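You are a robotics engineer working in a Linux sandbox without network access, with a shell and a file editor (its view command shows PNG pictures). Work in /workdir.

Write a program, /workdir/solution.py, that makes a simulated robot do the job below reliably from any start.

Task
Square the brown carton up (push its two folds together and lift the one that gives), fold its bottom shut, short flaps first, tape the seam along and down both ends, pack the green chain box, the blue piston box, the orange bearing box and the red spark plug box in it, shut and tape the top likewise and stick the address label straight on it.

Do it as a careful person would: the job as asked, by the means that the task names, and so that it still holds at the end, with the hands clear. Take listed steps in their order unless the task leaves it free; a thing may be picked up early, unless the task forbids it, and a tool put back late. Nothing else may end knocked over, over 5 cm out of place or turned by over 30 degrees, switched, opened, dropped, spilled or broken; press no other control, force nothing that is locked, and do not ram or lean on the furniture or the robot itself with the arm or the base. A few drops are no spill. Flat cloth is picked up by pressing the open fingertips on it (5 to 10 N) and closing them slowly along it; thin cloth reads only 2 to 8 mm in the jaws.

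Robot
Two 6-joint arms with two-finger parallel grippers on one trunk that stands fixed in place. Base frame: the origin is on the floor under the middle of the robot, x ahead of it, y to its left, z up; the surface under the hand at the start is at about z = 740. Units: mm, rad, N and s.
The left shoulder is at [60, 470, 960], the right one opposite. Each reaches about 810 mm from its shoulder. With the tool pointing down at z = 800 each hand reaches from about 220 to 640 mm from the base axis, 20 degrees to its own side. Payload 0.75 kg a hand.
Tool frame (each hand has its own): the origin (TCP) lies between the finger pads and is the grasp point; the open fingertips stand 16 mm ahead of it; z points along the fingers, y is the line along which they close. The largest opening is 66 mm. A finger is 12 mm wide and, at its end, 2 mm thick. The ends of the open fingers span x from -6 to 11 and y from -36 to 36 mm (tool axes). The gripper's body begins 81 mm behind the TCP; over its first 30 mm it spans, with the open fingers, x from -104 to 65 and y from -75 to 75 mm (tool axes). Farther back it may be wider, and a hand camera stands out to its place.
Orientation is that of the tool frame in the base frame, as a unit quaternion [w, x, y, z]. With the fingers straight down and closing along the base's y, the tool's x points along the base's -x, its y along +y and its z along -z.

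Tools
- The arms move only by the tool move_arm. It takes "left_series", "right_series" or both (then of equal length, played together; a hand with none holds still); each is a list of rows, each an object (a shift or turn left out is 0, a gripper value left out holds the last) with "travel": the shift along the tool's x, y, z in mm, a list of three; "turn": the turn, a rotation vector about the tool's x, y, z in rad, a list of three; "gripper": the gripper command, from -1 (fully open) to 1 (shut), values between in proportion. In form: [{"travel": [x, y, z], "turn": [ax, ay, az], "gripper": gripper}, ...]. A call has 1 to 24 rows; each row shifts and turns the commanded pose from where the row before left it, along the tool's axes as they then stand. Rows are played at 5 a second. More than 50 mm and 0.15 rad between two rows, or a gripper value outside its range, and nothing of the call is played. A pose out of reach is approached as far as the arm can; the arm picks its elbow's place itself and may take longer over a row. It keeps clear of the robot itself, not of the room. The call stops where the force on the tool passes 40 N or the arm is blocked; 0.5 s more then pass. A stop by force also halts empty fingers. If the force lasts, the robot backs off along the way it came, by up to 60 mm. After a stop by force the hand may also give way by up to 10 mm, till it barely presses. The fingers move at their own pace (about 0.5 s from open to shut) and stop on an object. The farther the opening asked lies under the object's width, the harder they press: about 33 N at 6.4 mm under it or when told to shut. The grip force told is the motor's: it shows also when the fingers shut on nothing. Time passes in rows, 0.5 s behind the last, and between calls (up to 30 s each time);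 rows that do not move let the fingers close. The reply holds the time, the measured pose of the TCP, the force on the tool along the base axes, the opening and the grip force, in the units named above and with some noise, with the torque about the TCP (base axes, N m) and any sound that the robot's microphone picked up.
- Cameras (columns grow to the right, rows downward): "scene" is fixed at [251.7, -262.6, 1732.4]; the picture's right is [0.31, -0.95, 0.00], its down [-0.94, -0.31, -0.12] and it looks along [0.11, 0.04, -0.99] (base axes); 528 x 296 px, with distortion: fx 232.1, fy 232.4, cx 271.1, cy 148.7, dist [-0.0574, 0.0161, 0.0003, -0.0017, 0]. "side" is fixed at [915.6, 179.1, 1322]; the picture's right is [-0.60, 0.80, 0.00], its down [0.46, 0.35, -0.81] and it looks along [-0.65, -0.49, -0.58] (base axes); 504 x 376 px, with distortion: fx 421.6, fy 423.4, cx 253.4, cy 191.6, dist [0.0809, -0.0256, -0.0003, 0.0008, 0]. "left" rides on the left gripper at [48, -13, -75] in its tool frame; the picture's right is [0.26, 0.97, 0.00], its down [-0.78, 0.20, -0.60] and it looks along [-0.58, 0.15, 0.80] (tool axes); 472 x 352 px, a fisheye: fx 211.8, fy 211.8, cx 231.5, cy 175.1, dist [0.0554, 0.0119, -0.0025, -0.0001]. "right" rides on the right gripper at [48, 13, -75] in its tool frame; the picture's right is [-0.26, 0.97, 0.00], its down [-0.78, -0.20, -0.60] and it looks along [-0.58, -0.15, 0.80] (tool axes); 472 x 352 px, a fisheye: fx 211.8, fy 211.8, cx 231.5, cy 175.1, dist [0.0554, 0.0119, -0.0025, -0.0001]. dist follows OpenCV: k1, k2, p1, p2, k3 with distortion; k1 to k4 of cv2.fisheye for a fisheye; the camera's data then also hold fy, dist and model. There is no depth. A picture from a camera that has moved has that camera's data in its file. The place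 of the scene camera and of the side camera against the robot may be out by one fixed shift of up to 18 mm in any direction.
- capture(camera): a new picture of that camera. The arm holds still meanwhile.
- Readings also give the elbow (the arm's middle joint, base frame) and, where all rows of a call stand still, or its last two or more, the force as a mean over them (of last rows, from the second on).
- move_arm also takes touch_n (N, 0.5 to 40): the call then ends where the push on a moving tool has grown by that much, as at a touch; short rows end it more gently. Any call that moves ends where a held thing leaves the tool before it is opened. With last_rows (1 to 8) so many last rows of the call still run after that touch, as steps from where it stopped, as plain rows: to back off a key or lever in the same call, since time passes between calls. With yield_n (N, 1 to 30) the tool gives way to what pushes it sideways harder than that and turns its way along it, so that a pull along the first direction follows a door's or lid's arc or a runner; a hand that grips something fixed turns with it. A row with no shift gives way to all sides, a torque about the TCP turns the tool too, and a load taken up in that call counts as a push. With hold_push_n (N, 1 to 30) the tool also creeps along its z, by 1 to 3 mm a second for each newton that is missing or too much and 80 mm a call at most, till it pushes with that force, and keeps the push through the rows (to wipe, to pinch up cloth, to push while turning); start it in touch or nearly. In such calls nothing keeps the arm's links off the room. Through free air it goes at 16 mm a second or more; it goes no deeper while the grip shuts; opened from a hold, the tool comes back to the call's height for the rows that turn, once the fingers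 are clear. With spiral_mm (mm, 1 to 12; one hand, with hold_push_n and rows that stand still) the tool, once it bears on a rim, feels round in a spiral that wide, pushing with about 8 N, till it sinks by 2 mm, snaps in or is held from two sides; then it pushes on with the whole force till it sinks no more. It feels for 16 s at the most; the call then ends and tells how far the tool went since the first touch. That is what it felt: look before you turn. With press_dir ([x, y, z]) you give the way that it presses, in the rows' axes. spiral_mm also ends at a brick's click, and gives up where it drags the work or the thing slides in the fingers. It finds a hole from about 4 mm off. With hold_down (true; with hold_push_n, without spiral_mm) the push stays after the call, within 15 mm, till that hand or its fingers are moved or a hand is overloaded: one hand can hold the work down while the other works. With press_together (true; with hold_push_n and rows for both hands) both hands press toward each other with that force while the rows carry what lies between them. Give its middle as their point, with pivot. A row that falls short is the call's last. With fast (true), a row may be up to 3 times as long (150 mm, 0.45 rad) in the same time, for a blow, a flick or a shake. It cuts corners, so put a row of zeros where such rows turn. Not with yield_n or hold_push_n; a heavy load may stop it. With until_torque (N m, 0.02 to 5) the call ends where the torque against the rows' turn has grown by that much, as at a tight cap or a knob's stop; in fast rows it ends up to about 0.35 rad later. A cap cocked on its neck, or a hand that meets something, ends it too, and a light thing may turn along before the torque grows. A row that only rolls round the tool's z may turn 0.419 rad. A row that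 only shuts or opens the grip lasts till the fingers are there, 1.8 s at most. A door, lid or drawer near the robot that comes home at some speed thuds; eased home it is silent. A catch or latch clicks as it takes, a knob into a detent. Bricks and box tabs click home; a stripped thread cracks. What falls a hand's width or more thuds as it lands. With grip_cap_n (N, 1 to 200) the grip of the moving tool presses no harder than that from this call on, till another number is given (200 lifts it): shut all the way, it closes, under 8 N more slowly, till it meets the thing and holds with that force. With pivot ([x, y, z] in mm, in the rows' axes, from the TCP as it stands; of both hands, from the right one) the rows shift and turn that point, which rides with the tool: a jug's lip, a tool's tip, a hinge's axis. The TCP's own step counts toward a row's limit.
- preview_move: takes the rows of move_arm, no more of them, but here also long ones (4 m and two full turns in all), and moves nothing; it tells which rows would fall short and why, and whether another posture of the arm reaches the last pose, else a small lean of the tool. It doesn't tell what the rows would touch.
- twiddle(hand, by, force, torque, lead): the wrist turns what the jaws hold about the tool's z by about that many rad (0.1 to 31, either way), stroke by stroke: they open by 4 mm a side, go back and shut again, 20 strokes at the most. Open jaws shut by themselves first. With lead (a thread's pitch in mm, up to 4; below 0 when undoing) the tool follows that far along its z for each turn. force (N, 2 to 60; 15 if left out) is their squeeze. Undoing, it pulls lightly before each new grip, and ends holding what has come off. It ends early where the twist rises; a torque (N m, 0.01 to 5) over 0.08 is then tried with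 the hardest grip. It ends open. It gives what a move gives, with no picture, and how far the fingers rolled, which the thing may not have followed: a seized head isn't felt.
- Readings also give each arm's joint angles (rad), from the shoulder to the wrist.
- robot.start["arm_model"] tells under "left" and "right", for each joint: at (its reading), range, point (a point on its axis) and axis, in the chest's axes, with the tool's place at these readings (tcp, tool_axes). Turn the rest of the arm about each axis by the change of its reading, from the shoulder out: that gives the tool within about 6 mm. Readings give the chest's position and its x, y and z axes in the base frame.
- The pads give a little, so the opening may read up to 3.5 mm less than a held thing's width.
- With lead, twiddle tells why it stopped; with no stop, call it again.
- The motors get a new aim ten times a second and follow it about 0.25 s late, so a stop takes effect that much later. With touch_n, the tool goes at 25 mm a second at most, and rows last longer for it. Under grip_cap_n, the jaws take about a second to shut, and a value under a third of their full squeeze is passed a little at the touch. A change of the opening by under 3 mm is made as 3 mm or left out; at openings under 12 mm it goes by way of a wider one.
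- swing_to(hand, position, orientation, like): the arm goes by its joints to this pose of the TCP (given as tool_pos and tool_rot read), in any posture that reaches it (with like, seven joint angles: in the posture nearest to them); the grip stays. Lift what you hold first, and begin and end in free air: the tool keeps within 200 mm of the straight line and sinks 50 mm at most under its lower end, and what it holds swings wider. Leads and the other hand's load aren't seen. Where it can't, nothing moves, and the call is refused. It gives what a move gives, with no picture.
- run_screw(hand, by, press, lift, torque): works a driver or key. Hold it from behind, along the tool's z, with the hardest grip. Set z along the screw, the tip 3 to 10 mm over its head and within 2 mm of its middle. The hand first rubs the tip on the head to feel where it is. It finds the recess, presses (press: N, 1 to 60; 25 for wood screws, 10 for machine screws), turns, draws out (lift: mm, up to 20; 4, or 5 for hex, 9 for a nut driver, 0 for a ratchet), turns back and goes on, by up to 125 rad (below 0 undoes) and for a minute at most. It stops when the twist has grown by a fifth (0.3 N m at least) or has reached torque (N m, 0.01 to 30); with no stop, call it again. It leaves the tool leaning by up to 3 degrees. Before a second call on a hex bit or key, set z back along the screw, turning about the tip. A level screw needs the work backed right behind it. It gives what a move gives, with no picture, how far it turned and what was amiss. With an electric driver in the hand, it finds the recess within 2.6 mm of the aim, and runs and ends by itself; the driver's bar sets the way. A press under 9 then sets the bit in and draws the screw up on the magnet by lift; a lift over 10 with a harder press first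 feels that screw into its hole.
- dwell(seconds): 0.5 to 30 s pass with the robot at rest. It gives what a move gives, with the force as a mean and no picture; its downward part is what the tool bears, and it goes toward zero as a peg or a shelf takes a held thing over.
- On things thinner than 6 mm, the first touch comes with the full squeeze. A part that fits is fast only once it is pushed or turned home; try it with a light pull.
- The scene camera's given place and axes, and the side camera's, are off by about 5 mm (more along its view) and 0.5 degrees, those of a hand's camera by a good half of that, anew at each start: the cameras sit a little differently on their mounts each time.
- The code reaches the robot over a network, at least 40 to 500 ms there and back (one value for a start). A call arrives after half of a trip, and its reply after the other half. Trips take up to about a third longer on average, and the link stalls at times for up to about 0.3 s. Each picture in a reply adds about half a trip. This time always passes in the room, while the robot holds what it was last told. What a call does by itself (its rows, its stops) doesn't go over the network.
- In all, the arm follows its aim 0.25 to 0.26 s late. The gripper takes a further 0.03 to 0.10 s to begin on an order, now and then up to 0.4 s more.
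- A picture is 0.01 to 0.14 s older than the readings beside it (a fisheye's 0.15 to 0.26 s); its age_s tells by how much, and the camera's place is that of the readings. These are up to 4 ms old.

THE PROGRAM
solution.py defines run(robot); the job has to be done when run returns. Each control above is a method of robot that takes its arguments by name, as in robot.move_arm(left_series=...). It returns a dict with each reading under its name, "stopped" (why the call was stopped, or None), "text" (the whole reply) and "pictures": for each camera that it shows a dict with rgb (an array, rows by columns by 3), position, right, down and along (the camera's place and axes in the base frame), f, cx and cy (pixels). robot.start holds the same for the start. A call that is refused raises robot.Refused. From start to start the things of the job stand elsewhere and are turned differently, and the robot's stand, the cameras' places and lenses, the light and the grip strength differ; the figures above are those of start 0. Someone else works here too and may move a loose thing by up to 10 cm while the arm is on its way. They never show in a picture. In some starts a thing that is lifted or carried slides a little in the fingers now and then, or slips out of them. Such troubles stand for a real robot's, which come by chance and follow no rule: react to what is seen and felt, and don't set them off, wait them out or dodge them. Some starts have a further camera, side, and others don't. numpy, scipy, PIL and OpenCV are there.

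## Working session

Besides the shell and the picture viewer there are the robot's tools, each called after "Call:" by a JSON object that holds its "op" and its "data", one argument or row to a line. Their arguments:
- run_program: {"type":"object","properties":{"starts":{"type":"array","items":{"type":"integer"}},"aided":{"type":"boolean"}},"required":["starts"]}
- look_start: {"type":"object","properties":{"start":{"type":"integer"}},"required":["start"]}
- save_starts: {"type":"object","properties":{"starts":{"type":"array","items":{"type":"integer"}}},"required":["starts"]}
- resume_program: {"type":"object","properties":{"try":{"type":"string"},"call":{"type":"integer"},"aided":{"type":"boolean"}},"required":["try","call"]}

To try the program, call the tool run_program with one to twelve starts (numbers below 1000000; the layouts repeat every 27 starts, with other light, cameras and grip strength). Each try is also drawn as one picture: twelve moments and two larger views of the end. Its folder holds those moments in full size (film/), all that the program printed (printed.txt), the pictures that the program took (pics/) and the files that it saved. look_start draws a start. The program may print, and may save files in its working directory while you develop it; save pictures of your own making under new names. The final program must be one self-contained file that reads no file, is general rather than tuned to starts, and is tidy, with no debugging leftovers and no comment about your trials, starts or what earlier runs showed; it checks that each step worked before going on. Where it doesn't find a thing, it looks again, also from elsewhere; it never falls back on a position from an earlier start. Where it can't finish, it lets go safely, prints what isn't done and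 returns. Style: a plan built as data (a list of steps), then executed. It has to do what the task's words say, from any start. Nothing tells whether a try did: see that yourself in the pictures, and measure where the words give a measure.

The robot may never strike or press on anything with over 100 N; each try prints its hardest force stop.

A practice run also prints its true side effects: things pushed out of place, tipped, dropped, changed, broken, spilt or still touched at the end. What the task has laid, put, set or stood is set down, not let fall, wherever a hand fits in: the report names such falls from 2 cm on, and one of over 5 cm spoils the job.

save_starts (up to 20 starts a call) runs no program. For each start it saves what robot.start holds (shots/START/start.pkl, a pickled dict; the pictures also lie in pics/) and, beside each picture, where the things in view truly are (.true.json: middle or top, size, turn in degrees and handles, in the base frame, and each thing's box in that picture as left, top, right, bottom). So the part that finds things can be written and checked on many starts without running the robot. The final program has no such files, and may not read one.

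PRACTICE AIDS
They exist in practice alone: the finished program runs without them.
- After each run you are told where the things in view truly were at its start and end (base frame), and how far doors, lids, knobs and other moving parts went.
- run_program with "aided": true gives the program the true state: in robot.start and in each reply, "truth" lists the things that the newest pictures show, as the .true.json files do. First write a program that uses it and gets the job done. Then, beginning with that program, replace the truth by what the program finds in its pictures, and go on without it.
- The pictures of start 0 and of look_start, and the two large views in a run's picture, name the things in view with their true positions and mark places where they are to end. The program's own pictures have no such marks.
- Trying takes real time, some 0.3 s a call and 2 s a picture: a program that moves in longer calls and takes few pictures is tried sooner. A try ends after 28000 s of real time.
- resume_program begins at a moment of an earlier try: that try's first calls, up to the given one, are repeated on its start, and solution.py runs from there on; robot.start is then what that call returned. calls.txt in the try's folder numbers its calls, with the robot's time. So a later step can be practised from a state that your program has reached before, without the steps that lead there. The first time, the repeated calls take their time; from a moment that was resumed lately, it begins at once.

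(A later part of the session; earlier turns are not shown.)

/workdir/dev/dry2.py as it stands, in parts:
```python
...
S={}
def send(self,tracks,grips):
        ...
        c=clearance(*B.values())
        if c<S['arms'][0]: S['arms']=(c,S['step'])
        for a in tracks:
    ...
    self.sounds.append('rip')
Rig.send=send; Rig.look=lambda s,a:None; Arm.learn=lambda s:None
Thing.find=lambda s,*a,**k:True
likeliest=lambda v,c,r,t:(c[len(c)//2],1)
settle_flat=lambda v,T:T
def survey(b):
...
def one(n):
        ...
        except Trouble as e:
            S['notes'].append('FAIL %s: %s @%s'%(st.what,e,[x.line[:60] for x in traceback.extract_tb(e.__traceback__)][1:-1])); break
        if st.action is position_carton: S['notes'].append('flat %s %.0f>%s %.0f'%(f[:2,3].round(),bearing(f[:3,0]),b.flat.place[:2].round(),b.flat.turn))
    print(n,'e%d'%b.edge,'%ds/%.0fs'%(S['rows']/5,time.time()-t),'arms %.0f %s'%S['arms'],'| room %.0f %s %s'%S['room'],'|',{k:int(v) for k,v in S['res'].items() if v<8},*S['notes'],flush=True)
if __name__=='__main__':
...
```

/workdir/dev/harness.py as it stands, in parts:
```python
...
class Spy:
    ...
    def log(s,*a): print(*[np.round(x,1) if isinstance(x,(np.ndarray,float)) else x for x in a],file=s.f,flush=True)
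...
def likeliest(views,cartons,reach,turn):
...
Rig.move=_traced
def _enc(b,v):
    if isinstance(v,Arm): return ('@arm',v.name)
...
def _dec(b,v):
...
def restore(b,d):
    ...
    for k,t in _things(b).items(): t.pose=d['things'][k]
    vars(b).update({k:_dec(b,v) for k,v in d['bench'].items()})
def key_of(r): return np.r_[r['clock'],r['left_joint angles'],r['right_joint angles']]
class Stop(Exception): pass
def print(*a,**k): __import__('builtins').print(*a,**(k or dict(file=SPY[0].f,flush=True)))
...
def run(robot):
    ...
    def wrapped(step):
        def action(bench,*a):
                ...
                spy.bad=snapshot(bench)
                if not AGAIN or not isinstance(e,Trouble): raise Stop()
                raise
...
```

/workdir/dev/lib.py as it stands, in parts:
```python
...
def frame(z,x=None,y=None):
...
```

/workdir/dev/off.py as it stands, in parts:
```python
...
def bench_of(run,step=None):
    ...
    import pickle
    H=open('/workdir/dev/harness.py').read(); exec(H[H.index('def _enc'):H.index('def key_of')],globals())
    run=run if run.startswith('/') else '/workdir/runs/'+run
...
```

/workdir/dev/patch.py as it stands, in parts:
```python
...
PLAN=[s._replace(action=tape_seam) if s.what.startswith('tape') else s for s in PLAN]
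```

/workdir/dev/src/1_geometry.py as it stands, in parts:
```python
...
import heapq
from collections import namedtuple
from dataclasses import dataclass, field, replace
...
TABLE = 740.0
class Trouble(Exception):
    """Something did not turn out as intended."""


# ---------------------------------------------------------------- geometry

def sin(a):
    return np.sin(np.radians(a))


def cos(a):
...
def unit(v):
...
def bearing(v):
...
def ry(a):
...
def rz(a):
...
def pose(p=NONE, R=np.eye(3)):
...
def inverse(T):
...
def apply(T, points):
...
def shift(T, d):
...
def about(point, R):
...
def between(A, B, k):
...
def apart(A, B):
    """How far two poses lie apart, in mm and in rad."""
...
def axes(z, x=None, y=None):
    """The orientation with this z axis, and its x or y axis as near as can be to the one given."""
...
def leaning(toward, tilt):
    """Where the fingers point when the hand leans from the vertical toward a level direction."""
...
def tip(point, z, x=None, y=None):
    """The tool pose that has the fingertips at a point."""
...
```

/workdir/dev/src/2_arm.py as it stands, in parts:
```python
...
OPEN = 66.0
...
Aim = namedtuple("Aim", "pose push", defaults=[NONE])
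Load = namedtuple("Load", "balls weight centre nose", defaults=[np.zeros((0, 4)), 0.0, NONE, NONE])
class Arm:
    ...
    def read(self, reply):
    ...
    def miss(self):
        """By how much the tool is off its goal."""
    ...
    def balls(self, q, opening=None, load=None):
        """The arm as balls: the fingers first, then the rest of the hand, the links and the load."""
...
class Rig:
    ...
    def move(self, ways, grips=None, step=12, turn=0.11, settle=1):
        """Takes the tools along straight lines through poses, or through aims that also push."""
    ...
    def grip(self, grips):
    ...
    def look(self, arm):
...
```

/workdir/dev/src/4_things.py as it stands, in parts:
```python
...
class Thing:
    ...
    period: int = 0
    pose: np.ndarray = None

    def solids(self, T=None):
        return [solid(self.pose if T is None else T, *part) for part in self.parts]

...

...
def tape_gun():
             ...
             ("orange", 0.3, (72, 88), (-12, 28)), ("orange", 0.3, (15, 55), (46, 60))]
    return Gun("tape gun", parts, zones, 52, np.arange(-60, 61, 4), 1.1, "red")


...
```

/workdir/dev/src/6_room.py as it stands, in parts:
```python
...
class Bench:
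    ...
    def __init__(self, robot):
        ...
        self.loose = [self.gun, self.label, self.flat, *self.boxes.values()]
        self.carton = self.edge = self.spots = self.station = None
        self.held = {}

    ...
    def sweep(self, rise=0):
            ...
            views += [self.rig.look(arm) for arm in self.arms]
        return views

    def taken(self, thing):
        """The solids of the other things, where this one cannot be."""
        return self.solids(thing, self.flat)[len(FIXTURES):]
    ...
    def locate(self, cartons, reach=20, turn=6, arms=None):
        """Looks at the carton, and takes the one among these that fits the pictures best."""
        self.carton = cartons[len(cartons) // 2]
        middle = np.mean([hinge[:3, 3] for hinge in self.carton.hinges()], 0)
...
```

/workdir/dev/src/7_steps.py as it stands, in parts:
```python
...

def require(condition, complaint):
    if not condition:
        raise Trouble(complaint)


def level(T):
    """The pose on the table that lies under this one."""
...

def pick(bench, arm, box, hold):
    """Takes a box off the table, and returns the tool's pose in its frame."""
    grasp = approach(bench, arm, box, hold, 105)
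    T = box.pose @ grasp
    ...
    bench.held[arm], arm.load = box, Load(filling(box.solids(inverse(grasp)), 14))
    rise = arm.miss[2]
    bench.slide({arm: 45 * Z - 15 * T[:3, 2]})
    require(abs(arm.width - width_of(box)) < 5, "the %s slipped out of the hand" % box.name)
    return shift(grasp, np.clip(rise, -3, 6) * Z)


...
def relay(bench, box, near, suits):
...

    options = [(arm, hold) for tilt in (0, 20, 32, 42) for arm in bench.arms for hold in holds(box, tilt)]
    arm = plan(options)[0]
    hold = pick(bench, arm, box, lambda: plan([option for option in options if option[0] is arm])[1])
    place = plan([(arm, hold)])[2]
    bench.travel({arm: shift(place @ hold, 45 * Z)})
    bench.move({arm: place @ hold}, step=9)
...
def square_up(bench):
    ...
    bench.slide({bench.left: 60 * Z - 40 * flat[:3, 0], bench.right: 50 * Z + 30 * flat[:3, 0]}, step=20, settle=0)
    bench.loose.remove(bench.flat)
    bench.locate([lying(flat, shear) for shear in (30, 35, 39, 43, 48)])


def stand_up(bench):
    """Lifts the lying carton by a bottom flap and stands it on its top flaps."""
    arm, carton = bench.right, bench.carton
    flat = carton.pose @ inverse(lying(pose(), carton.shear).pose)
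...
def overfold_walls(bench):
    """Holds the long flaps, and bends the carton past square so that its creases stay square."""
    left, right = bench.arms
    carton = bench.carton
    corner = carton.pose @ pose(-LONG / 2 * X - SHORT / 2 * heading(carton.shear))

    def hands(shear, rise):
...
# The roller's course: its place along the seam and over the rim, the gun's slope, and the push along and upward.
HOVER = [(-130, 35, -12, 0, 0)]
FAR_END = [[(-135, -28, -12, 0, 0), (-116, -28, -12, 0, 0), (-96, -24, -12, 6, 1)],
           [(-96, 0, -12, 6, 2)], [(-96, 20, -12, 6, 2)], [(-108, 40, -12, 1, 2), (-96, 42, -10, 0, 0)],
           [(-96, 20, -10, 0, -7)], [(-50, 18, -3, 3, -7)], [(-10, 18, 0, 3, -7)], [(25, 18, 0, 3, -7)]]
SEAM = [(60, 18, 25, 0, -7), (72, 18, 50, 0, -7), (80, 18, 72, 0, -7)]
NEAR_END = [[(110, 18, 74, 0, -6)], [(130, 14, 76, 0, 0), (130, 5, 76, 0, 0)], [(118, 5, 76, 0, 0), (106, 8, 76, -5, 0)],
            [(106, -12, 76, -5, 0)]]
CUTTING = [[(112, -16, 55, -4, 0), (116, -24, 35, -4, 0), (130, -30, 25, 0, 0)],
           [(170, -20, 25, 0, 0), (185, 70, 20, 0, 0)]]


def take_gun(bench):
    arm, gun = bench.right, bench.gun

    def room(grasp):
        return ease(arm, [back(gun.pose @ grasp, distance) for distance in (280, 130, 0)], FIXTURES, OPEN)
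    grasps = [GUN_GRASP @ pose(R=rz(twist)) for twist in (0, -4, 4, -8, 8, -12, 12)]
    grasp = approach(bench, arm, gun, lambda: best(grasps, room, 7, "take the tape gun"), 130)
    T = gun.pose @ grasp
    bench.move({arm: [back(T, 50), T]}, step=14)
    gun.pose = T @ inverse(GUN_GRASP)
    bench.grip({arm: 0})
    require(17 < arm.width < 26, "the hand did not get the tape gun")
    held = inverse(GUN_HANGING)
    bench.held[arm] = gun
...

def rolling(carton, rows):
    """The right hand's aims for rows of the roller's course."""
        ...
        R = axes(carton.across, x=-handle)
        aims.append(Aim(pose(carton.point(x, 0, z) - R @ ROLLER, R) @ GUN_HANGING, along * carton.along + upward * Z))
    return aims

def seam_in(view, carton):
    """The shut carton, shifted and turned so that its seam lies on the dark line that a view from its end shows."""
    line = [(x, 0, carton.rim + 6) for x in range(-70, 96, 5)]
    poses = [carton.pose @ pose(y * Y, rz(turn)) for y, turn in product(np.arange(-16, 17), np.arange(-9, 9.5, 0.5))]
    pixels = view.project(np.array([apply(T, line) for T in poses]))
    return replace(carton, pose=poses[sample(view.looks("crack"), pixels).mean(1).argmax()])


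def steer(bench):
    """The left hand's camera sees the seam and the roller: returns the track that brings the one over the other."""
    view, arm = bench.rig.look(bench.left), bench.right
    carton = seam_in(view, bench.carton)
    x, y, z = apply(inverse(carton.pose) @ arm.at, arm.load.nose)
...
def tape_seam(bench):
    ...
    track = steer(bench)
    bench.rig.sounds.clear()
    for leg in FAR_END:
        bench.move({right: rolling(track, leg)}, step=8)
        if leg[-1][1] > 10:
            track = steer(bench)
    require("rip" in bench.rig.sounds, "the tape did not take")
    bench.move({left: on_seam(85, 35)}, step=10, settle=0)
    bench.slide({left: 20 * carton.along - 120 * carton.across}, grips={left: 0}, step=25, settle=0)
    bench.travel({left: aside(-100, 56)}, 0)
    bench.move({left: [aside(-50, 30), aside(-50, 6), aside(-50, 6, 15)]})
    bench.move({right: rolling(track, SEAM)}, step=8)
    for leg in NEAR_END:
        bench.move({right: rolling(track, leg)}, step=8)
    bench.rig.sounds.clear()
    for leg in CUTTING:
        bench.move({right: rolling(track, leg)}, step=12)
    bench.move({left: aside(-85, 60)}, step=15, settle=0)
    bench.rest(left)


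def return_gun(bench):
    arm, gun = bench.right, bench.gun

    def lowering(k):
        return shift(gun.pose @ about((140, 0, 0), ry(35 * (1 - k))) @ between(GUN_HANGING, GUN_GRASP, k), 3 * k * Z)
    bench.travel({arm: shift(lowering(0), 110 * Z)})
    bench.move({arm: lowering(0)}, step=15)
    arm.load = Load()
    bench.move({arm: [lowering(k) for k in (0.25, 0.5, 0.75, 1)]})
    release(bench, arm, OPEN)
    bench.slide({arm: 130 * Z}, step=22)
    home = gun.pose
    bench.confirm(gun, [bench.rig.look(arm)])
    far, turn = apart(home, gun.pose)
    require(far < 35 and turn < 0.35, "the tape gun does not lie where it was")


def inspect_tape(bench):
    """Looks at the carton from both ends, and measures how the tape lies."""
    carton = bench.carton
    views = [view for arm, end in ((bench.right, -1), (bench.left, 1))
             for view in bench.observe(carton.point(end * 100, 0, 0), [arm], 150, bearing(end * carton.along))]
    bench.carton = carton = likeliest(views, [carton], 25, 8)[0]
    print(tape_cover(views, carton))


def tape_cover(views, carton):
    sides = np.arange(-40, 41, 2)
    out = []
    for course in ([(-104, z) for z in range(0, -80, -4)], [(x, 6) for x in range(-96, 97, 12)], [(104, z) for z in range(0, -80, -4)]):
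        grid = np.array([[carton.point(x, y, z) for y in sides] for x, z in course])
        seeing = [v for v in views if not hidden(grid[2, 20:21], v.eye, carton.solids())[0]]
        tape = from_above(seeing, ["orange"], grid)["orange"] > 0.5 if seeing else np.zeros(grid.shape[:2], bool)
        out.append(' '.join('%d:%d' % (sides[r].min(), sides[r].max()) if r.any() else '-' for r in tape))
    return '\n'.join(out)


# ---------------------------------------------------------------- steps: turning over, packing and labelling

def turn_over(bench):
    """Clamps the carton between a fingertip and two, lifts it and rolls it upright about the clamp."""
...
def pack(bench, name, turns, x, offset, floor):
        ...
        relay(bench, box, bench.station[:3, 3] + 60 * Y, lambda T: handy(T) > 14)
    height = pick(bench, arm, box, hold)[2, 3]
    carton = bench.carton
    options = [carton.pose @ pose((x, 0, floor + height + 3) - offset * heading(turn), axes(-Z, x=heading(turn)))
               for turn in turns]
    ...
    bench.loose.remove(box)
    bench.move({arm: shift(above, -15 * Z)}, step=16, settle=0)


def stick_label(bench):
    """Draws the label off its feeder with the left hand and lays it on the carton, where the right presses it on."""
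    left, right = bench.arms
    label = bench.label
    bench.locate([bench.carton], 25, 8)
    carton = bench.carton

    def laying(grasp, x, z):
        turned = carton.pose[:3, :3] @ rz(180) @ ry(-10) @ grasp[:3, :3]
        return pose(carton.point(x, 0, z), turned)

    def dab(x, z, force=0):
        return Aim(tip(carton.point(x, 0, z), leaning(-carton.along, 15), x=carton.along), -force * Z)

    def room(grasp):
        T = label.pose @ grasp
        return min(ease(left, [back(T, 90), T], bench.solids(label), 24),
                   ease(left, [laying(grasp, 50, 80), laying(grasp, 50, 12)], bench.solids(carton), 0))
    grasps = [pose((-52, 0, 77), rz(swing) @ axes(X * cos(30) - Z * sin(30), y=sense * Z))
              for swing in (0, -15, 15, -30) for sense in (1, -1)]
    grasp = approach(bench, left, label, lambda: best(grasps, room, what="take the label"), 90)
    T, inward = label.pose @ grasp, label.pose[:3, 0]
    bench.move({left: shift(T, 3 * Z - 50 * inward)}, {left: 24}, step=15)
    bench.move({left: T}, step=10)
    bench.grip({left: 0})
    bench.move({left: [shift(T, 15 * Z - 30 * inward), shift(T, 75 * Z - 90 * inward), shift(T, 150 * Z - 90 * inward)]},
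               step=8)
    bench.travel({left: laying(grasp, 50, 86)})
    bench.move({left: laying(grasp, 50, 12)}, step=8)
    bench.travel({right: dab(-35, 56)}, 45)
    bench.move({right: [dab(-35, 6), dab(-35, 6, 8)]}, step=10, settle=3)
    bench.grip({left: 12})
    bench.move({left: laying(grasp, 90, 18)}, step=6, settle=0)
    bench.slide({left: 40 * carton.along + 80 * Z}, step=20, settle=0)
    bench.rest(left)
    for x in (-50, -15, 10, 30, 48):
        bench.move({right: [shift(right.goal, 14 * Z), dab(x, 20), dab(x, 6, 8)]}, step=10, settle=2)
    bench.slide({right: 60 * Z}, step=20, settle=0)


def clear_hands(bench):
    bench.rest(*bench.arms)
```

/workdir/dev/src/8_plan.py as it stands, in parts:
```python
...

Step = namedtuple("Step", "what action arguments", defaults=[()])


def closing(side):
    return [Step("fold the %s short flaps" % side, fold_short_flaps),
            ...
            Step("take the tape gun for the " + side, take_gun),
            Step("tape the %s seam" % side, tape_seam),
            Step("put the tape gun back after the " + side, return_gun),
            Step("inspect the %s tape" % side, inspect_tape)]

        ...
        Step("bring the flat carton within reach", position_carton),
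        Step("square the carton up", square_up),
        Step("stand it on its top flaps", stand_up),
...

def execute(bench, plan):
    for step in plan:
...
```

Call:
{"op": "resume_program", "data": {
  "try": "055_start19",
  "call": 114,
  "aided": true
}}

```text
start 19: the program ran to its end; ended at 348 s after 35 calls; force stops 0; side effects: carton back bottom is still touched; carton front bottom is still touched; tape gun is still touched; picture: runs/064_start19/film.png
truly, at the start (base frame, mm): brown carton middle [405.0, -80.0, 742.0], turned -90.0 degrees; green chain box middle [299.0, 87.0, 751.0], turned -84.0 degrees; brown carton inside top [360.0, -80.0, 813.0], turned -90.0 degrees; blue piston box middle [319.0, 219.0, 761.0], turned 156.0 degrees; orange bearing box middle [482.0, 279.0, 750.0], turned -90.0 degrees; red spark plug box middle [361.0, 304.0, 752.0], turned 171.0 degrees; address label middle [550.0, 220.0, 815.0], turned -90.0 degrees; brown carton left bottom flap middle [323.0, -50.0, 748.0], turned to 0.0 degrees (shut 90.0, open 0.0); brown carton front bottom flap middle [319.0, -80.0, 742.0], turned to 0.0 degrees (shut 90.0, open 0.0); brown carton left wall middle [405.0, -50.0, 748.0], turned to 2.0 degrees (shut 90.0, open 0.0); brown carton back bottom flap middle [319.0, -220.0, 751.0], turned to 0.0 degrees (shut 90.0, open 0.0); brown carton left top flap middle [487.0, -50.0, 748.0], turned to 0.0 degrees (shut 90.0, open 0.0); brown carton back wall middle [405.0, -220.0, 751.0], turned to 178.0 degrees (shut 90.0, open 0.0); brown carton front top flap middle [491.0, -80.0, 742.0], turned to 0.0 degrees (shut 90.0, open 0.0); brown carton back top flap middle [491.0, -220.0, 751.0],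 turned to 0.0 degrees (shut 90.0, open 0.0); label feeder middle [576.0, 220.0, 777.0], turned -90.0 degrees
truly, at the end (base frame, mm): brown carton middle [353.0, -165.0, 861.0], turned -36.0 degrees; green chain box middle [299.0, 87.0, 751.0], turned -84.0 degrees; brown carton inside top [395.0, -107.0, 906.0], turned -36.0 degrees; blue piston box middle [319.0, 219.0, 761.0], turned 156.0 degrees; orange bearing box middle [482.0, 279.0, 750.0], turned -90.0 degrees; red spark plug box middle [361.0, 304.0, 752.0], turned 171.0 degrees; address label middle [550.0, 220.0, 815.0], turned -90.0 degrees; brown carton left bottom flap middle [343.0, -70.0, 908.0], turned to 90.2 degrees (shut 90.0, open 0.0); brown carton left wall middle [315.0, -48.0, 861.0], turned to 87.7 degrees (shut 90.0, open 0.0); brown carton front bottom flap middle [374.0, -136.0, 912.0], turned to 90.4 degrees (shut 90.0, open 0.0); red tape gun middle [479.0, -164.0, 1066.0], turned 172.0 degrees; brown carton back bottom flap middle [421.0, -81.0, 912.0], turned to 90.4 degrees (shut 90.0, open 0.0); brown carton back wall middle [442.0, -52.0, 861.0], turned to 92.3 degrees (shut 90.0, open 0.0); brown carton right bottom flap middle [452.0, -146.0, 908.0], turned to 90.3 degrees (shut 90.0, open 0.0); brown carton left top flap middle [315.0, -48.0, 779.0], turned to -1.2 degrees (shut 90.0, open 0.0); brown carton back top flap middle [443.0, -51.0, 775.0], turned to -1.9 degrees (shut 90.0, open 0.0)
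truly, parts that move: brown carton left bottom flap turns from 90 (shut) to 0 (open) degrees: 0 at the start, 0 to 90.2 on the way, 90.2 at the end; brown carton front bottom flap turns from 90 (shut) to 0 (open) degrees: 0 at the start, 0 to 90.4 on the way, 90.4 at the end; brown carton left wall turns from 90 (shut) to 0 (open) degrees: 2 at the start, 2 to 88 on the way, 87.7 at the end; brown carton back bottom flap turns from 90 (shut) to 0 (open) degrees: 0 at the start, 0 to 90.4 on the way, 90.4 at the end; brown carton left top flap turns from 90 (shut) to 0 (open) degrees: 0 at the start, -1.3 to 0 on the way, -1.2 at the end; brown carton back wall turns from 90 (shut) to 0 (open) degrees: 178 at the start, 92 to 178 on the way, 92.3 at the end; brown carton front top flap turns from 90 (shut) to 0 (open) degrees: 0 at the start, 0 to 4.5 on the way, 4.4 at the end; brown carton back top flap turns from 90 (shut) to 0 (open) degrees: 0 at the start, -1.9 to 0 on the way, -1.9 at the end
```

```bash
cd /workdir; dev/t
```

```text
resumed /workdir/runs/055_start19/keys.pkl take the tape gun for the bottom 0.0000
== tape the bottom seam (0 min)
#118 e[ 1 -3 -3] w21.9
#119 e[ 1 -5 -4] w21.9
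#120 e[ 1 -5 2] w21.9
 steer x-72 z47 model 1 seen 4 k0.79 seam 3.0 0.5
trial y 19
#122 e[ 4 -1 -3] p[-1 1 -7] w21.9
 steer x-73 z16 model 17 seen 21 k0.82 seam 2.0 1.0
#124 e[ 1 -2 -2] w21.9
trial y 16
#125 e[ 4 -4 -2] p[-1 1 -7] w21.9
 steer x-75 z16 model 14 seen 19 k0.82 seam 2.0 1.0
#127 e[ 0 -4 -3] w21.9
trial y 13
#128 e[ 3 -1 -3] p[-1 1 -7] w21.9 heard: rip
 steer x-72 z16 model 8 seen 13 k0.82 seam 2.0 1.0
#130 e[ 0 -2 -2] w21.9
#131 e[ 4 -3 -8] w21.9 heard: snap
 steer x-42 z38 model -4 seen 2 k0.79 seam 3.0 0.5
trial y -19
#133 e[ 3 -2 -2] p[-1 1 -7] w21.9 heard: rip
 steer x-13 z16 model -25 seen -18 k0.72 seam 3.0 0.5
#135 e[ 0 -2 -3] w21.9
#136 e[ 2 -1 -6] w21.9 heard: snap
 steer x-40 z40 model -5 seen 2 k0.77 seam 3.0 0.5
trial f 24 0
#138 e[ 2 -2 -3] w21.9
 roller true [-44 4 24] model [-50 -1 21] aim [-50 -4 24] twist [-2 -1 -2]
trial f 20 0
#140 e[ 3 -2 -5] w21.9
 roller true [-47 -1 18] model [-50 -2 16] aim [-50 -4 20] twist [ 1 -1 -1]
trial f 18 1
#142 e[ 2 -2 -2] p[ 0 0 -1] w21.9
 roller true [-46 -1 18] model [-50 -4 17] aim [-50 -4 18] twist [ 0 -1 -1]
trial f 18 2
#144 e[ 2 -2 -2] p[ 0 0 -2] w21.9
 roller true [-46 -9 18] model [-49 -4 17] aim [-50 -4 18] twist [ 5 0 -1]
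trial f 18 3
#146 e[ 2 -3 -2] p[ 0 0 -3] w21.9 heard: rip
 roller true [-48 -8 18] model [-50 -4 16] aim [-50 -4 18] twist [ 4 0 -1]
!! TROUBLE Trouble('end') []
 T#148 pic12 BB:90 BW:92 FB:90 FT:4 LB:90 LT:-1 LW:87 RB:90 | carton [353, -165, 861] y-36.0 t90 | inside [395, -107, 906] y-36.0 tNone | gun [479, -164, 1066] y172.0 t89
```

```bash
cd /workdir; rm dev/patch.py
python - <<'E'
p='/workdir/dev/src/7_steps.py'; s=open(p).read()
def rep(a,b,n=1):
    global s
    assert s.count(a)>=1,a
    s=s.replace(a,b) if n==0 else s.replace(a,b,n)
def cut(a,b,new):
    global s
    i=s.index(a); j=s.index(b,i); s=s[:i]+new+s[j:]

rep('''def require(condition, complaint):
    if not condition:
        raise Trouble(complaint)


''','')
cut("HOVER = ","def take_gun",'''HOVER = [(-130, 35, -12, 0, 0)]
FAR_END = [[(-135, -28, -12, 0, 0), (-116, -28, -12, 0, 0), (-96, -24, -12, 6, 1)], [(-96, 8, -12, 6, 2)]]
FAR_CORNER = [(-100, 24, -12, 4, 2), (-106, 40, -12, 0, 1), (-96, 40, -10, 0, 0)]
SEAM = [[(-96, 20, -10, 0, -7)], [(-55, 18, -3, 2, -7)], [(-15, 18, 0, 2, -7)], [(25, 18, 0, 2, -7)]]
NEAR_CORNER = [[(55, 18, 10, 1, -7), (86, 18, 25, 0, -7)], [(86, 17, 50, 0, -7), (86, 16, 72, 0, -8)],
               [(110, 16, 74, 0, -7)]]
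NEAR_END = [[(128, 14, 76, 0, 0), (128, 7, 76, 0, 0)], [(118, 7, 76, 0, 0), (106, 10, 76, -5, 0)],
            [(106, -14, 76, -5, 0)]]
CUTTING = [[(112, -16, 55, -4, 0), (116, -24, 35, -4, 0), (130, -30, 25, 0, 0)],
           [(170, -20, 25, 0, 0), (185, 70, 20, 0, 0)]]


''')
rep('''    arm, gun = bench.right, bench.gun

    def room(grasp):
        return ease(arm, [back(gun.pose''','''    arm, gun = bench.right, bench.gun
    if arm in bench.held:
        return

    def room(grasp):
        return ease(arm, [back(gun.pose''')
rep('''    T = gun.pose @ grasp
    bench.move({arm: [back(T, 50), T]}, step=14)
    gun.pose = T @ inverse(GUN_GRASP)
    bench.grip({arm: 0})
    require(17 < arm.width < 26, "the hand did not get the tape gun")
''','''    T = gun.pose @ grasp
    bench.move({arm: [back(T, 50), T]}, step=14)
    bench.grip({arm: 0})
    require(17 < arm.width < 26, "the hand did not get the tape gun")
    bench.gun_place = gun.pose if bench.gun_place is None else bench.gun_place
''')
rep("def rolling(carton, rows):","def rolling(carton, rows, side=0):")
rep("carton.point(x, 0, z) - R @ ROLLER, R) @ GUN_HANGING, along * carton.along + upward * Z))","carton.point(x, side, z) - R @ ROLLER, R) @ GUN_HANGING,\n                        along * carton.along + upward * Z))")
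cut("def seam_in","def steer",'''def seam_in(view, carton):
    """The shut carton, shifted and turned onto the seam that a view from its end shows, bare or under tape."""
    poses = [carton.pose @ pose(y * Y, rz(turn)) for y, turn in product(np.arange(-16, 17), np.arange(-9, 9.5, 0.5))]

    def along(kind, y):
        line = [(x, y, carton.rim + 6) for x in range(-70, 96, 5)]
        return sample(view.looks(kind), view.project(np.array([apply(T, line) for T in poses]))).mean(1)
    band = along("orange", -21) + along("orange", 21) - along("orange", -27) - along("orange", 27)
    return replace(carton, pose=poses[(along("crack", 0) + band / 2).argmax()])


''')
cut("    bench.rig.sounds.clear()\n    for leg in FAR_END","def return_gun",'''    sounds.clear()
    for leg in FAR_END:
        bench.move({right: rolling(track, leg)}, step=8)
    require("rip" in sounds, "the tape did not take on the far end")
    for leg in [FAR_CORNER, *SEAM]:
        bench.move({right: rolling(track, leg)}, step=8)
        track = steer(bench)
    bench.move({left: on_seam(85, 35)}, step=10, settle=0)
    bench.slide({left: 20 * carton.along - 120 * carton.across}, grips={left: 0}, step=25, settle=0)
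    bench.travel({left: aside(-100, 56)}, 0)
    bench.move({left: [aside(-50, 30), aside(-50, 6), aside(-50, 6, 15)]})
    for leg in NEAR_CORNER + NEAR_END:
        bench.move({right: rolling(track, leg, -3)}, step=8)
    for leg in CUTTING:
        bench.move({right: rolling(track, leg)}, step=12)
    bench.move({left: aside(-85, 60)}, step=15, settle=0)
    bench.rest(left)


''')
rep('''    left, right = bench.arms
    carton = bench.carton

    def on_seam''','''    left, right = bench.arms
    carton, sounds = bench.carton, bench.rig.sounds

    def on_seam''')
cut("def return_gun","# ---------------------------------------------------------------- steps: turning over",'''def return_gun(bench):
    arm, gun, home = bench.right, bench.gun, bench.gun_place

    def lowering(k):
        tilted = home @ about((140, 0, 0), ry(35 * (1 - k)))
        return shift(tilted @ between(GUN_HANGING, GUN_GRASP, k), 3 * k * Z - 6 * home[:3, 0])

    def room(twist):
        return ease(arm, [turned(twist, lowering(k)) for k in (0, 0.5, 1)], FIXTURES)

    def turned(twist, T):
        return about(home[:3, 3], rz(twist)) @ T
    twist = best((0, -4, 4, -8, 8, -12, 12), room, 7, "put the tape gun down")
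    take_gun(bench)
    bench.travel({arm: shift(turned(twist, lowering(0)), 110 * Z)})
    bench.move({arm: turned(twist, lowering(0))}, step=15)
    arm.load = Load()
    bench.move({arm: [turned(twist, lowering(k)) for k in (0.25, 0.5, 0.75, 1)]})
    release(bench, arm, OPEN)
    gun.pose = turned(twist, home)
    bench.slide({arm: 130 * Z}, step=22)
    bench.confirm(gun, [bench.rig.look(arm)])
    far, turn = apart(home, gun.pose)
    require(far < 32 and turn < 0.4, "the tape gun does not lie where it was")


def inspect_tape(bench):
    """Looks at the carton from both ends, and makes sure that the tape runs along the seam and down the ends."""
    carton = bench.carton
    views = [view for arm, end in ((bench.right, -1), (bench.left, 1))
             for view in bench.observe(carton.point(end * 100, 0, 0), [arm], 150, bearing(end * carton.along))]
    bench.carton = carton = likeliest(views, [carton], 25, 8)[0]
    parts = {"the far end": ([(-104, z) for z in range(-28, -5, 3)], views[:1]),
             "the seam": ([(x, 6) for x in range(-92, 93, 4)], views),
             "the near end": ([(104, z) for z in range(-28, -5, 3)], views[1:])}
    tape_cover(views, carton)
    for name, (course, seeing) in parts.items():
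        grid = np.array([[carton.point(x, y, z) for y in range(-16, 17, 2)] for x, z in course])
        cover = np.max([sample(view.looks("orange"), view.project(grid)).mean(1) for view in seeing], 0)
        require(np.sum(cover < 0.3) < 2, "tape is missing on " + name)


''')
cut("def stick_label","def clear_hands",'''def stick_label(bench):
    """Draws the label off its feeder with the left hand and lays it on the carton, where the right presses it on."""
    left, right = bench.arms
    label = bench.label
    bench.locate([bench.carton], 25, 8)
    carton = bench.carton

    def laying(grasp, x, z):
        return pose(carton.point(x, 0, z), carton.pose[:3, :3] @ rz(180) @ ry(-10) @ grasp[:3, :3])

    def dab(x, z, force=0):
        return Aim(tip(carton.point(x, 0, z), leaning(-carton.along, 15), x=carton.along), -force * Z)

    def room(grasp):
        T = label.pose @ grasp
        return min(ease(left, [back(T, 90), T], bench.solids(label), 24),
                   ease(left, [laying(grasp, 54, 80), laying(grasp, 54, 12)], bench.solids(carton), 0))
    while not bench.confirm(label, bench.observe(apply(label.pose, (-20, 0, 75)), [left], 130)):
        pass
    grasps = [pose((-57, 0, 77), rz(swing) @ axes(X * cos(30) - Z * sin(30), y=sense * Z))
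              for swing in (0, -15, 15, -30) for sense in (1, -1)]
    grasp = best(grasps, room, what="take the label")
    T, inward = label.pose @ grasp, label.pose[:3, 0]
    bench.travel({left: back(T, 90)}, OPEN)
    require(replace(label).find([bench.rig.look(left)], 25), "the label is no longer where it was")
    bench.move({left: shift(T, 3 * Z - 50 * inward)}, {left: 24}, step=15)
    bench.move({left: T}, step=10)
    bench.grip({left: 0})
    bench.move({left: [shift(T, rise * Z - out * inward) for rise, out in ((15, 30), (75, 90), (150, 90))]}, step=8)
    bench.rig.look(left)
    bench.travel({left: laying(grasp, 54, 86)})
    bench.rig.look(left)
    bench.move({left: laying(grasp, 54, 12)}, step=8)
    bench.travel({right: dab(-35, 56)}, 45)
    bench.rig.look(right)
    bench.move({right: [dab(-35, 6), dab(-35, 6, 8)]}, step=10, settle=3)
    bench.grip({left: 12})
    bench.move({left: laying(grasp, 94, 18)}, step=6, settle=0)
    bench.slide({left: 40 * carton.along + 80 * Z}, step=20, settle=0)
    bench.rest(left)
    for x in (-50, -15, 10, 30, 48):
        bench.move({right: [shift(right.goal, 14 * Z), dab(x, 20), dab(x, 6, 8)]}, step=10, settle=2)
    bench.slide({right: 60 * Z}, step=20, settle=0)
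    bench.locate([carton], 25, 8)


''')
rep('''def clear_hands(bench):
    bench.rest(*bench.arms)
''','''def clear_hands(bench):
    bench.rest(*bench.arms)


# ---------------------------------------------------------------- steps: recovering

def withdraw(bench):
    """After a mishap: notes what has left the hands, lets go of card, backs off and puts a held box down."""
    for arm, thing in list(bench.held.items()):
        if arm.width < 10:
            thing.pose = on_table(*apply(arm.at, arm.load.balls[:, :3].mean(0))[:2], thing.turn)
            release(bench, arm, 30)
    bench.move({arm: arm.at for arm in bench.arms}, settle=0)
    bench.grip({arm: min(OPEN, arm.width + 20) for arm in bench.arms if arm not in bench.held})
    for arm in bench.arms:
        T = arm.goal
        home = unit((arm.shoulder - T[:3, 3]) * [1, 1, 0])
        ways = [shift(T, rise * Z + out * home) for rise, out in ((90, 0), (90, 30), (60, 40), (30, 50))]
        way = next((way for way in ways if ease(arm, [T, way], FIXTURES[1:]) > -1), None)
        if way is not None and T[2, 3] < TABLE + 300 + 150 * (arm in bench.held):
            bench.move({arm: way}, step=15, settle=0)
    bench.rest(*[arm for arm in bench.arms if arm not in bench.held])
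    for box in [thing for thing in bench.held.values() if thing is not bench.gun]:
        relay(bench, box, box.place, lambda T: True)


def refind_carton(bench):
    if bench.carton:
        bench.locate([bench.carton], 25, 8, [arm for arm in bench.arms[::-1] if arm not in bench.held])
''')
# relay of a box that is in the hand already
rep('''    options = [(arm, hold) for tilt in (0, 20, 32, 42) for arm in bench.arms for hold in holds(box, tilt)]
    arm = plan(options)[0]
    hold = pick(bench, arm, box, lambda: plan([option for option in options if option[0] is arm])[1])
    place = plan([(arm, hold)])[2]
''','''    if box not in bench.held.values():
        options = [(arm, hold) for tilt in (0, 20, 32, 42) for arm in bench.arms for hold in holds(box, tilt)]
        taker = plan(options)[0]
        pick(bench, taker, box, lambda: plan([option for option in options if option[0] is taker])[1])
    arm, hold, place = plan([(arm, box.grasp) for arm in bench.held])
''')
rep('''    """Takes a box off the table, and returns the tool's pose in its frame."""''','''    """Takes a box off the table."""''')
rep('''    rise = arm.miss[2]
''','''    box.grasp = shift(grasp, np.clip(arm.miss[2], -3, 6) * Z)
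''')
rep('''    return shift(grasp, np.clip(rise, -3, 6) * Z)
''','')
rep('''    height = pick(bench, arm, box, hold)[2, 3]
    carton = bench.carton
''','''    pick(bench, arm, box, hold)
    carton, height = bench.carton, box.grasp[2, 3]
''')
rep('''    bench.move({arm: shift(above, -15 * Z)}, step=16, settle=0)
''','''    bench.move({arm: shift(above, -15 * Z)}, step=16, settle=0)
    bench.rig.look(arm)
''')
rep('''    bench.loose.remove(bench.flat)
    bench.locate([lying(flat, shear) for shear in (30, 35, 39, 43, 48)])
''','''    bench.loose.remove(bench.flat)
    bench.locate([lying(flat, shear) for shear in (4, 30, 35, 39, 43, 48)])
    if bench.carton.shear < 20:
        bench.loose.append(bench.flat)
        bench.carton = None
        raise Trouble("the carton is still flat")
''')
open(p,'w').write(s)

p='/workdir/dev/src/1_geometry.py'; s=open(p).read()
rep('''    """Something did not turn out as intended."""

''','''    """Something did not turn out as intended."""


def require(condition, complaint):
    if not condition:
        raise Trouble(complaint)

''')
rep("import namedtuple","import Counter, namedtuple")
open(p,'w').write(s)

p='/workdir/dev/src/4_things.py'; s=open(p).read()
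rep('''    pose: np.ndarray = None

    def solids''','''    pose: np.ndarray = None
    grasp: np.ndarray = None  # the pose, in its frame, of the tool that holds it

    def solids''')
rep('np.arange(-60, 61, 4), 1.1, "red")','np.arange(-60, 61, 4), 0.9, "red")')
open(p,'w').write(s)

p='/workdir/dev/src/5_carton.py'; s=open(p).read()
s=s.rstrip('\n')+'''


def sought(views, carton):
    """The carton at its likeliest place in a wide area."""
    outline = Outline(views, "shade", edges(carton.solids(), 8), carton.solids())
    shifts = range(-128, 129, 8)
    placings = [outline.placing(*trial) for trial in product(shifts, shifts, range(-40, 41, 5))]
    scores = np.concatenate([outline.contrast(part, 3) for part in np.array_split(placings, 40)])
    found = [replace(carton, pose=placings[i] @ carton.pose) for i in np.argsort(-scores)[:12]]
    return likeliest(views, found, 12, 6)[0]


'''
open(p,'w').write(s)

p='/workdir/dev/src/6_room.py'; s=open(p).read()
rep("self.carton = self.edge = self.spots = self.station = None","self.carton = self.edge = self.spots = self.station = self.gun_place = None")
cut('''        self.carton = cartons[len(cartons) // 2]''','''        return views
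''' if False else '''        return views


''','''XXX''') if False else None
i=s.index("        self.carton = cartons[len(cartons) // 2]")
s=s[:i]+'''        self.carton = guess = cartons[len(cartons) // 2]
        for distance in (190, 270, 190):
            middle = np.mean([hinge[:3, 3] for hinge in self.carton.hinges()], 0)
            views = self.observe(middle, arms or self.arms[::-1], distance)
            placing = self.carton.pose @ inverse(guess.pose)
            carton, contrast = likeliest(views, [replace(c, pose=placing @ c.pose) for c in cartons], reach, turn)
            if contrast > 0.36:
                self.carton = carton
                return views
            self.carton = sought(views, self.carton)
        self.carton = guess
        raise Trouble("the carton is not to be seen as it should be")


'''
open(p,'w').write(s)

p='/workdir/dev/src/8_plan.py'; s=open(p).read()
cut('Step = namedtuple','def closing','''# After a mishap in a step, the work is taken up again so many steps back.
Step = namedtuple("Step", "what action arguments back", defaults=[(), 0])
TRIES = 3


''')
rep('tape_seam),','tape_seam, back=1),')
rep('inspect_tape)]','inspect_tape, back=3)]')
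rep('square_up),','square_up, back=1),')
i=s.index("def execute")
s=s[:i]+'''def attempt(bench, step):
    """Carries a step out, and tells whether it worked."""
    try:
        step.action(bench, *step.arguments)
    except (Trouble, bench.rig.robot.Refused) as trouble:
        print("Could not %s: %s." % (step.what, trouble))
        return False
    return True


def execute(bench, plan):
    """Works through the plan, and returns the steps that are left undone."""
    done, failures = 0, Counter()
    while done < len(plan) and failures[done] < TRIES:
        if attempt(bench, plan[done]):
            done += 1
            continue
        failures[done] += 1
        any(attempt(bench, Step("back off", withdraw)) for _ in range(TRIES))
        if failures[done] < TRIES:
            attempt(bench, Step("find the carton again", refind_carton))
            done -= plan[done].back
    if bench.gun in bench.held.values():
        attempt(bench, Step("put the tape gun back", return_gun))
        attempt(bench, Step("take the hands clear", clear_hands))
    return plan[done:]


def run(robot):
    undone = execute(Bench(robot), PLAN)
    print("Not done: %s." % "; ".join(step.what for step in undone) if undone else "The carton is packed and labelled.")
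'''
open(p,'w').write(s)

p='/workdir/dev/harness.py'; s=open(p).read()
rep("def _enc(b,v):",'''def tape_cover(views, carton):
    sides = np.arange(-40, 41, 2); out=[]
    for course,seeing in (([(-104, z) for z in range(0, -64, -4)],views[:1]), ([(x, 6) for x in range(-98, 99, 7)],views), ([(104, z) for z in range(0, -64, -4)],views[1:])):
        grid = np.array([[carton.point(x, y, z) for y in range(-16,17,2)] for x, z in course])
        c=np.max([sample(v.looks("orange"), v.project(grid)).mean(1) for v in seeing], 0)
        out.append(''.join(str(min(9,int(10*k))) for k in c))
    print('   cover',out[0][::-1],out[1],out[2])
def _enc(b,v):''')
rep("    vars(b).update({k:_dec(b,v) for k,v in d['bench'].items()})","    vars(b).update({k:_dec(b,v) for k,v in d['bench'].items()})\n    if b.gun_place is None and b.gun in b.held.values(): b.gun_place=b.gun.pose")
rep("if not AGAIN or not isinstance(e,Trouble): raise Stop()","if not AGAIN or not isinstance(e,(Trouble,spy.Refused)): spy.log(traceback.format_exc()[-300:] if not isinstance(e,Trouble) else ''); raise Stop()")
open(p,'w').write(s)
p='/workdir/dev/build'; s=open(p).read()
rep("grep -v 'self.score='","grep -v -E \"self.score=|tape_cover|print\\('  \"")
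open(p,'w').write(s)
p='/workdir/dev/dry2.py'; s=open(p).read()
rep("settle_flat=lambda v,T:T","steer=lambda b:b.carton\nsample=lambda im,px:np.ones(px.shape[:-1])\ntape_cover=lambda v,c:None\nclass V:\n    looks=lambda s,k:None\n    project=lambda s,p:p[...,:2]")
rep("Rig.look=lambda s,a:None","Rig.look=lambda s,a:V()")
open(p,'w').write(s)
E
dev/build; cd dev; timeout 560 python dry2.py "range(27)" 2>&1 | cut -c1-330
```

```text
2092 solution.py
1 e204 317s/16s arms 5 bend it past square | room 2 square the carton up right | {} clea:g>[264  20] flat [ 442. -186.] -87>[ 402. -166.] -87 FAIL put the tape gun back after the bottom: there is no room or reach to put the tape gun down @['twist = best((0, -4, 4, -8, 8, -12, 12), room, 7, "put the t']
0 e177 83s/39s arms 34 clear a place to work | room 20 clear a place to work right | {} clea:o>[430  60] clea:g>[250 140] clea:b>[530 -40] FAIL bring the flat carton within reach: there is no place to square the carton up @['require(course, "there is no place to square the carton up")']
2 e168 313s/24s arms 5 bend it past square | room 16 square the carton up left | {} clea:b>[250 200] flat [409. -61.] -75>[388. -59.] -91 FAIL put the tape gun back after the bottom: there is no room or reach to put the tape gun down @['twist = best((0, -4, 4, -8, 8, -12, 12), room, 7, "put the t']
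3 e279 297s/6s arms 5 bend it past square | room 16 square the carton up left | {} flat [ 539. -138.] -88>[ 429. -118.] -96 FAIL put the tape gun back after the bottom: there is no room or reach to put the tape gun down @['twist = best((0, -4, 4, -8, 8, -12, 12), room, 7, "put the t']
5 e165 316s/17s arms 5 bend it past square | room 16 square the carton up left | {} clea:b>[350 140] flat [ 363. -151.] -62>[ 381. -144.] -78 FAIL put the tape gun back after the bottom: there is no room or reach to put the tape gun down @['twist = best((0, -4, 4, -8, 8, -12, 12), room, 7, "put the t']
6 e222 308s/5s arms 5 bend it past square | room -2 square the carton up right | {} clea:g>[262  40] flat [ 432. -205.] -100>[ 393. -164.] -84 FAIL put the tape gun back after the bottom: there is no room or reach to put the tape gun down @['twist = best((0, -4, 4, -8, 8, -12, 12), room, 7, "put the t']
4 e228 39s/29s arms 99  | room 56 clear a place to work left | {} clea:g>[408 240] FAIL clear a place to work: there is no place for the blue piston box @['relay(bench, box, box.place + 40 * Y, lambda T: room(box, T)', "p=box.place; _relay(b,box,*a); S['notes'].append('%s:%s>%s'%", 'taker = plan(options)[0]']
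7 e225 299s/4s arms 5 bend it past square | room 16 square the carton up left | {} flat [353.  -1.] -95>[374.  -2.] -79 FAIL put the tape gun back after the bottom: there is no room or reach to put the tape gun down @['twist = best((0, -4, 4, -8, 8, -12, 12), room, 7, "put the t']
8 e279 290s/3s arms 5 bend it past square | room 15 square the carton up right | {} flat [455. -80.] -90>[435. -60.] -90 FAIL put the tape gun back after the bottom: there is no room or reach to put the tape gun down @['twist = best((0, -4, 4, -8, 8, -12, 12), room, 7, "put the t']
10 e285 300s/8s arms 5 bend it past square | room 9 square the carton up left | {} flat [ 476. -172.] -59>[ 384. -203.] -83 FAIL put the tape gun back after the bottom: there is no room or reach to put the tape gun down @['twist = best((0, -4, 4, -8, 8, -12, 12), room, 7, "put the t']
11 e279 309s/5s arms 5 bend it past square | room 16 square the carton up left | {} clea:g>[339 100] flat [ 478. -150.] -100>[ 428. -149.] -92 FAIL put the tape gun back after the bottom: there is no room or reach to put the tape gun down @['twist = best((0, -4, 4, -8, 8, -12, 12), room, 7, "put the t']
9 e174 333s/34s arms 5 bend it past square | room -2 square the carton up right | {'clear a place to workl': 6} clea:b>[270 200] clea:r>[530  80] flat [315. -96.] -75>[385. -54.] -83 FAIL put the tape gun back after the bottom: there is no room or reach to put the tape gun down @['twist = best((0, -4, 4, -8, 8, -12, 12), room, 7
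13 e183 311s/4s arms 5 bend it past square | room 3 square the carton up right | {} clea:b>[470  20] flat [ 347. -207.] -85>[ 357. -209.] -77 FAIL put the tape gun back after the bottom: there is no room or reach to put the tape gun down @['twist = best((0, -4, 4, -8, 8, -12, 12), room, 7, "put the t']
12 e150 312s/25s arms 5 bend it past square | room 16 square the carton up left | {} clea:b>[470 160] flat [ 425. -150.] -110>[ 416. -127.] -102 FAIL put the tape gun back after the bottom: there is no room or reach to put the tape gun down @['twist = best((0, -4, 4, -8, 8, -12, 12), room, 7, "put the t']
14 e183 338s/27s arms 5 bend it past square | room 16 square the carton up left | {} clea:b>[450 220] clea:o>[510 100] flat [349. -76.] -77>[388. -54.] -93 FAIL put the tape gun back after the bottom: there is no room or reach to put the tape gun down @['twist = best((0, -4, 4, -8, 8, -12, 12), room, 7, "put the t']
15 e165 336s/40s arms 5 bend it past square | room 16 square the carton up left | {'clear a place to workl': 5} clea:g>[430 160] clea:b>[290  60] flat [ 373. -144.] -78>[ 392. -123.] -94 FAIL put the tape gun back after the bottom: there is no room or reach to put the tape gun down @['twist = best((0, -4, 4, -8, 8, -12, 12), roo
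17 e195 292s/3s arms 5 bend it past square | room 13 square the carton up right | {} flat [349. -74.] -92>[389. -74.] -92 FAIL put the tape gun back after the bottom: there is no room or reach to put the tape gun down @['twist = best((0, -4, 4, -8, 8, -12, 12), room, 7, "put the t']
18 e177 323s/7s arms 5 bend it past square | room 9 square the carton up left | {} clea:g>[310 100] clea:o>[550 -60] flat [ 371. -188.] -87>[ 371. -188.] -87 FAIL put the tape gun back after the bottom: there is no room or reach to put the tape gun down @['twist = best((0, -4, 4, -8, 8, -12, 12), room, 7, "put the t']
19 e225 274s/3s arms 5 bend it past square | room 2 square the carton up right | {} flat [405. -80.] -90>[405. -80.] -90 FAIL put the tape gun back after the bottom: there is no room or reach to put the tape gun down @['twist = best((0, -4, 4, -8, 8, -12, 12), room, 7, "put the t']
20 e342 21s/2s arms 99  | room 99   | {} FAIL clear a place to work: there is no place for the red spark plug box @['relay(bench, box, box.place + 40 * Y, lambda T: room(box, T)', "p=box.place; _relay(b,box,*a); S['notes'].append('%s:%s>%s'%", 'taker = plan(options)[0]']
16 e186 360s/31s arms 5 bend it past square | room 5 square the carton up right | {} clea:r>[390 180] clea:b>[530  60] clea:o>[550 -20] flat [ 318. -179.] -86>[378. -79.] -86 FAIL put the tape gun back after the bottom: there is no room or reach to put the tape gun down @['twist = best((0, -4, 4, -8, 8, -12, 12), room, 7, "put t
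21 e273 336s/16s arms 5 bend it past square | room 13 square the carton up right | {} clea:b>[433 160] clea:g>[333  80] flat [ 440. -150.] -90>[ 440. -130.] -90 FAIL put the tape gun back after the bottom: there is no room or reach to put the tape gun down @['twist = best((0, -4, 4, -8, 8, -12, 12), room, 7, "put the t']
23 e273 294s/3s arms 5 bend it past square | room 3 square the carton up right | {} flat [ 482. -108.] -80>[ 473. -110.] -72 FAIL put the tape gun back after the bottom: there is no room or reach to put the tape gun down @['twist = best((0, -4, 4, -8, 8, -12, 12), room, 7, "put the t']
24 e171 356s/26s arms 5 bend it past square | room 5 square the carton up left | {} clea:g>[410 220] clea:r>[250 100] clea:b>[570 -40] flat [ 352. -146.] -78>[391. -65.] -94 FAIL put the tape gun back after the bottom: there is no room or reach to put the tape gun down @['twist = best((0, -4, 4, -8, 8, -12, 12), room, 7, "put th
22 e225 312s/45s arms -12 bring the flat carton within reach | room 8 square the carton up right | {'take the tape gun for the bottomr': 7} clea:b>[265   0] flat [ 532. -206.] -93>[ 493. -128.] -77 FAIL put the tape gun back after the bottom: there is no room or reach to put the tape gun down @['twist = best((0, -4, 4, -8, 8, -1
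26 e195 325s/34s arms 5 bend it past square | room 11 square the carton up left | {} clea:o>[335 180] clea:b>[535 120] flat [409. -66.] -95>[409. -66.] -95 FAIL put the tape gun back after the bottom: there is no room or reach to put the tape gun down @['twist = best((0, -4, 4, -8, 8, -12, 12), room, 7, "put the t']
25 e201 354s/53s arms -1 bring the flat carton within reach | room 1 square the carton up right | {'clear a place to workl': 5} clea:o>[361 160] clea:b>[481 160] clea:g>[261 180] flat [ 448. -173.] -91>[ 418. -114.] -83 FAIL put the tape gun back after the bottom: there is no room or reach to put the tape gun down @['twist = bes
```

```bash
cd /workdir; python - <<'E'
p='/workdir/dev/src/7_steps.py'; s=open(p).read()
i=s.index("def return_gun"); j=s.index("def inspect_tape")
s=s[:i]+'''def return_gun(bench):
    arm, gun, home = bench.right, bench.gun, bench.gun_place

    def lowering(place):
        """The gun's nose meets the table first, and then its handle comes down."""
        return [shift(place @ about((140, 0, 0), ry(35 * (1 - k))) @ between(GUN_HANGING, GUN_GRASP, k),
                      3 * k * Z - 6 * place[:3, 0]) for k in np.linspace(0, 1, 5)]
    take_gun(bench)
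    places = [home @ pose(R=rz(twist)) for twist in (0, -4, 4, -8, 8, -12, 12)]
    place = best(places, lambda T: ease(arm, lowering(T), FIXTURES, load=Load()), 7, "put the tape gun down")
    way = lowering(place)
    bench.travel({arm: shift(way[0], 110 * Z)})
    bench.move({arm: way[0]}, step=15)
    arm.load = arm.load._replace(weight=0)
    bench.move({arm: way[1:]})
    release(bench, arm, OPEN)
    gun.pose = place
    bench.slide({arm: 130 * Z}, step=22)
    bench.confirm(gun, [bench.rig.look(arm)])
    far, turn = apart(home, gun.pose)
    require(far < 32 and turn < 0.4, "the tape gun does not lie where it was")


'''+s[j:]
open(p,'w').write(s)
p='/workdir/dev/dry2.py'; s=open(p).read()
s=s.replace("[x.line[:60] for x in traceback.extract_tb(e.__traceback__)][1:-1]","[x.name+':%d'%x.lineno for x in traceback.extract_tb(e.__traceback__)][1:-1]")
s=s.replace("if c<S['arms'][0]:","if c<S['arms'][0] and 'bend' not in S['step']:")
s=s.replace("'arms %.0f %s'%S['arms'],'| room %.0f %s %s'%S['room'],'|',{k:int(v) for k,v in S['res'].items() if v<8},*S['notes']","'arms %.0f %.16s'%S['arms'] if S['arms'][0]<8 else '','room %.0f %.16s %.1s'%S['room'] if S['room'][0]<5 else '',{k[:16]+k[-1]:int(v) for k,v in S['res'].items() if v<6} or '',*[x for x in S['notes'] if 'FAIL' in x or VERB]")
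s=s.replace("S={}\n","S={}; VERB=False\n")
open(p,'w').write(s)
E
dev/build; cd dev; timeout 570 python dry2.py "range(27)" 2>&1 | sort -n | cut -c1-230
```

```text
2089 solution.py
0 e177 83s/42s    FAIL bring the flat carton within reach: there is no place to square the carton up @['position_carton:229']
1 e204 850s/21s  room 2 square the carto r {'pack the orange l': 4}
2 e168 860s/35s   
3 e279 834s/16s   
4 e228 39s/34s    FAIL clear a place to work: there is no place for the blue piston box @['clear_station:136', 'relay:47', 'relay:105']
5 e165 858s/24s   
6 e222 827s/10s  room -2 square the carto r 
7 e225 834s/11s   
8 e279 825s/11s   
9 e174 875s/45s  room -2 square the carto r 
10 e285 833s/17s   
11 e279 841s/13s   
12 e150 859s/33s  room 5 pack the orange  l 
13 e183 842s/10s  room 3 square the carto r 
14 e183 867s/34s   
15 e165 880s/49s   {'clear a place tol': 5}
16 e186 472s/35s  room 5 square the carto r  FAIL pack the orange bearing box: there is no free way for the arm @['pack:627', 'relay:47', 'relay:106', 'pick:70', 'approach:37']
17 e195 829s/9s   
18 e177 870s/13s   
19 e225 813s/10s  room 2 square the carto r 
20 e342 21s/2s    FAIL clear a place to work: there is no place for the red spark plug box @['clear_station:136', 'relay:47', 'relay:105']
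21 e273 875s/23s   
22 e225 825s/54s arms -12 bring the flat c  
23 e273 836s/9s  room 3 square the carto r 
24 e171 902s/27s  room 5 square the carto l 
25 e201 896s/42s arms -1 bring the flat c room 1 square the carto r {'clear a place tol': 5}
26 e195 883s/33s   
```

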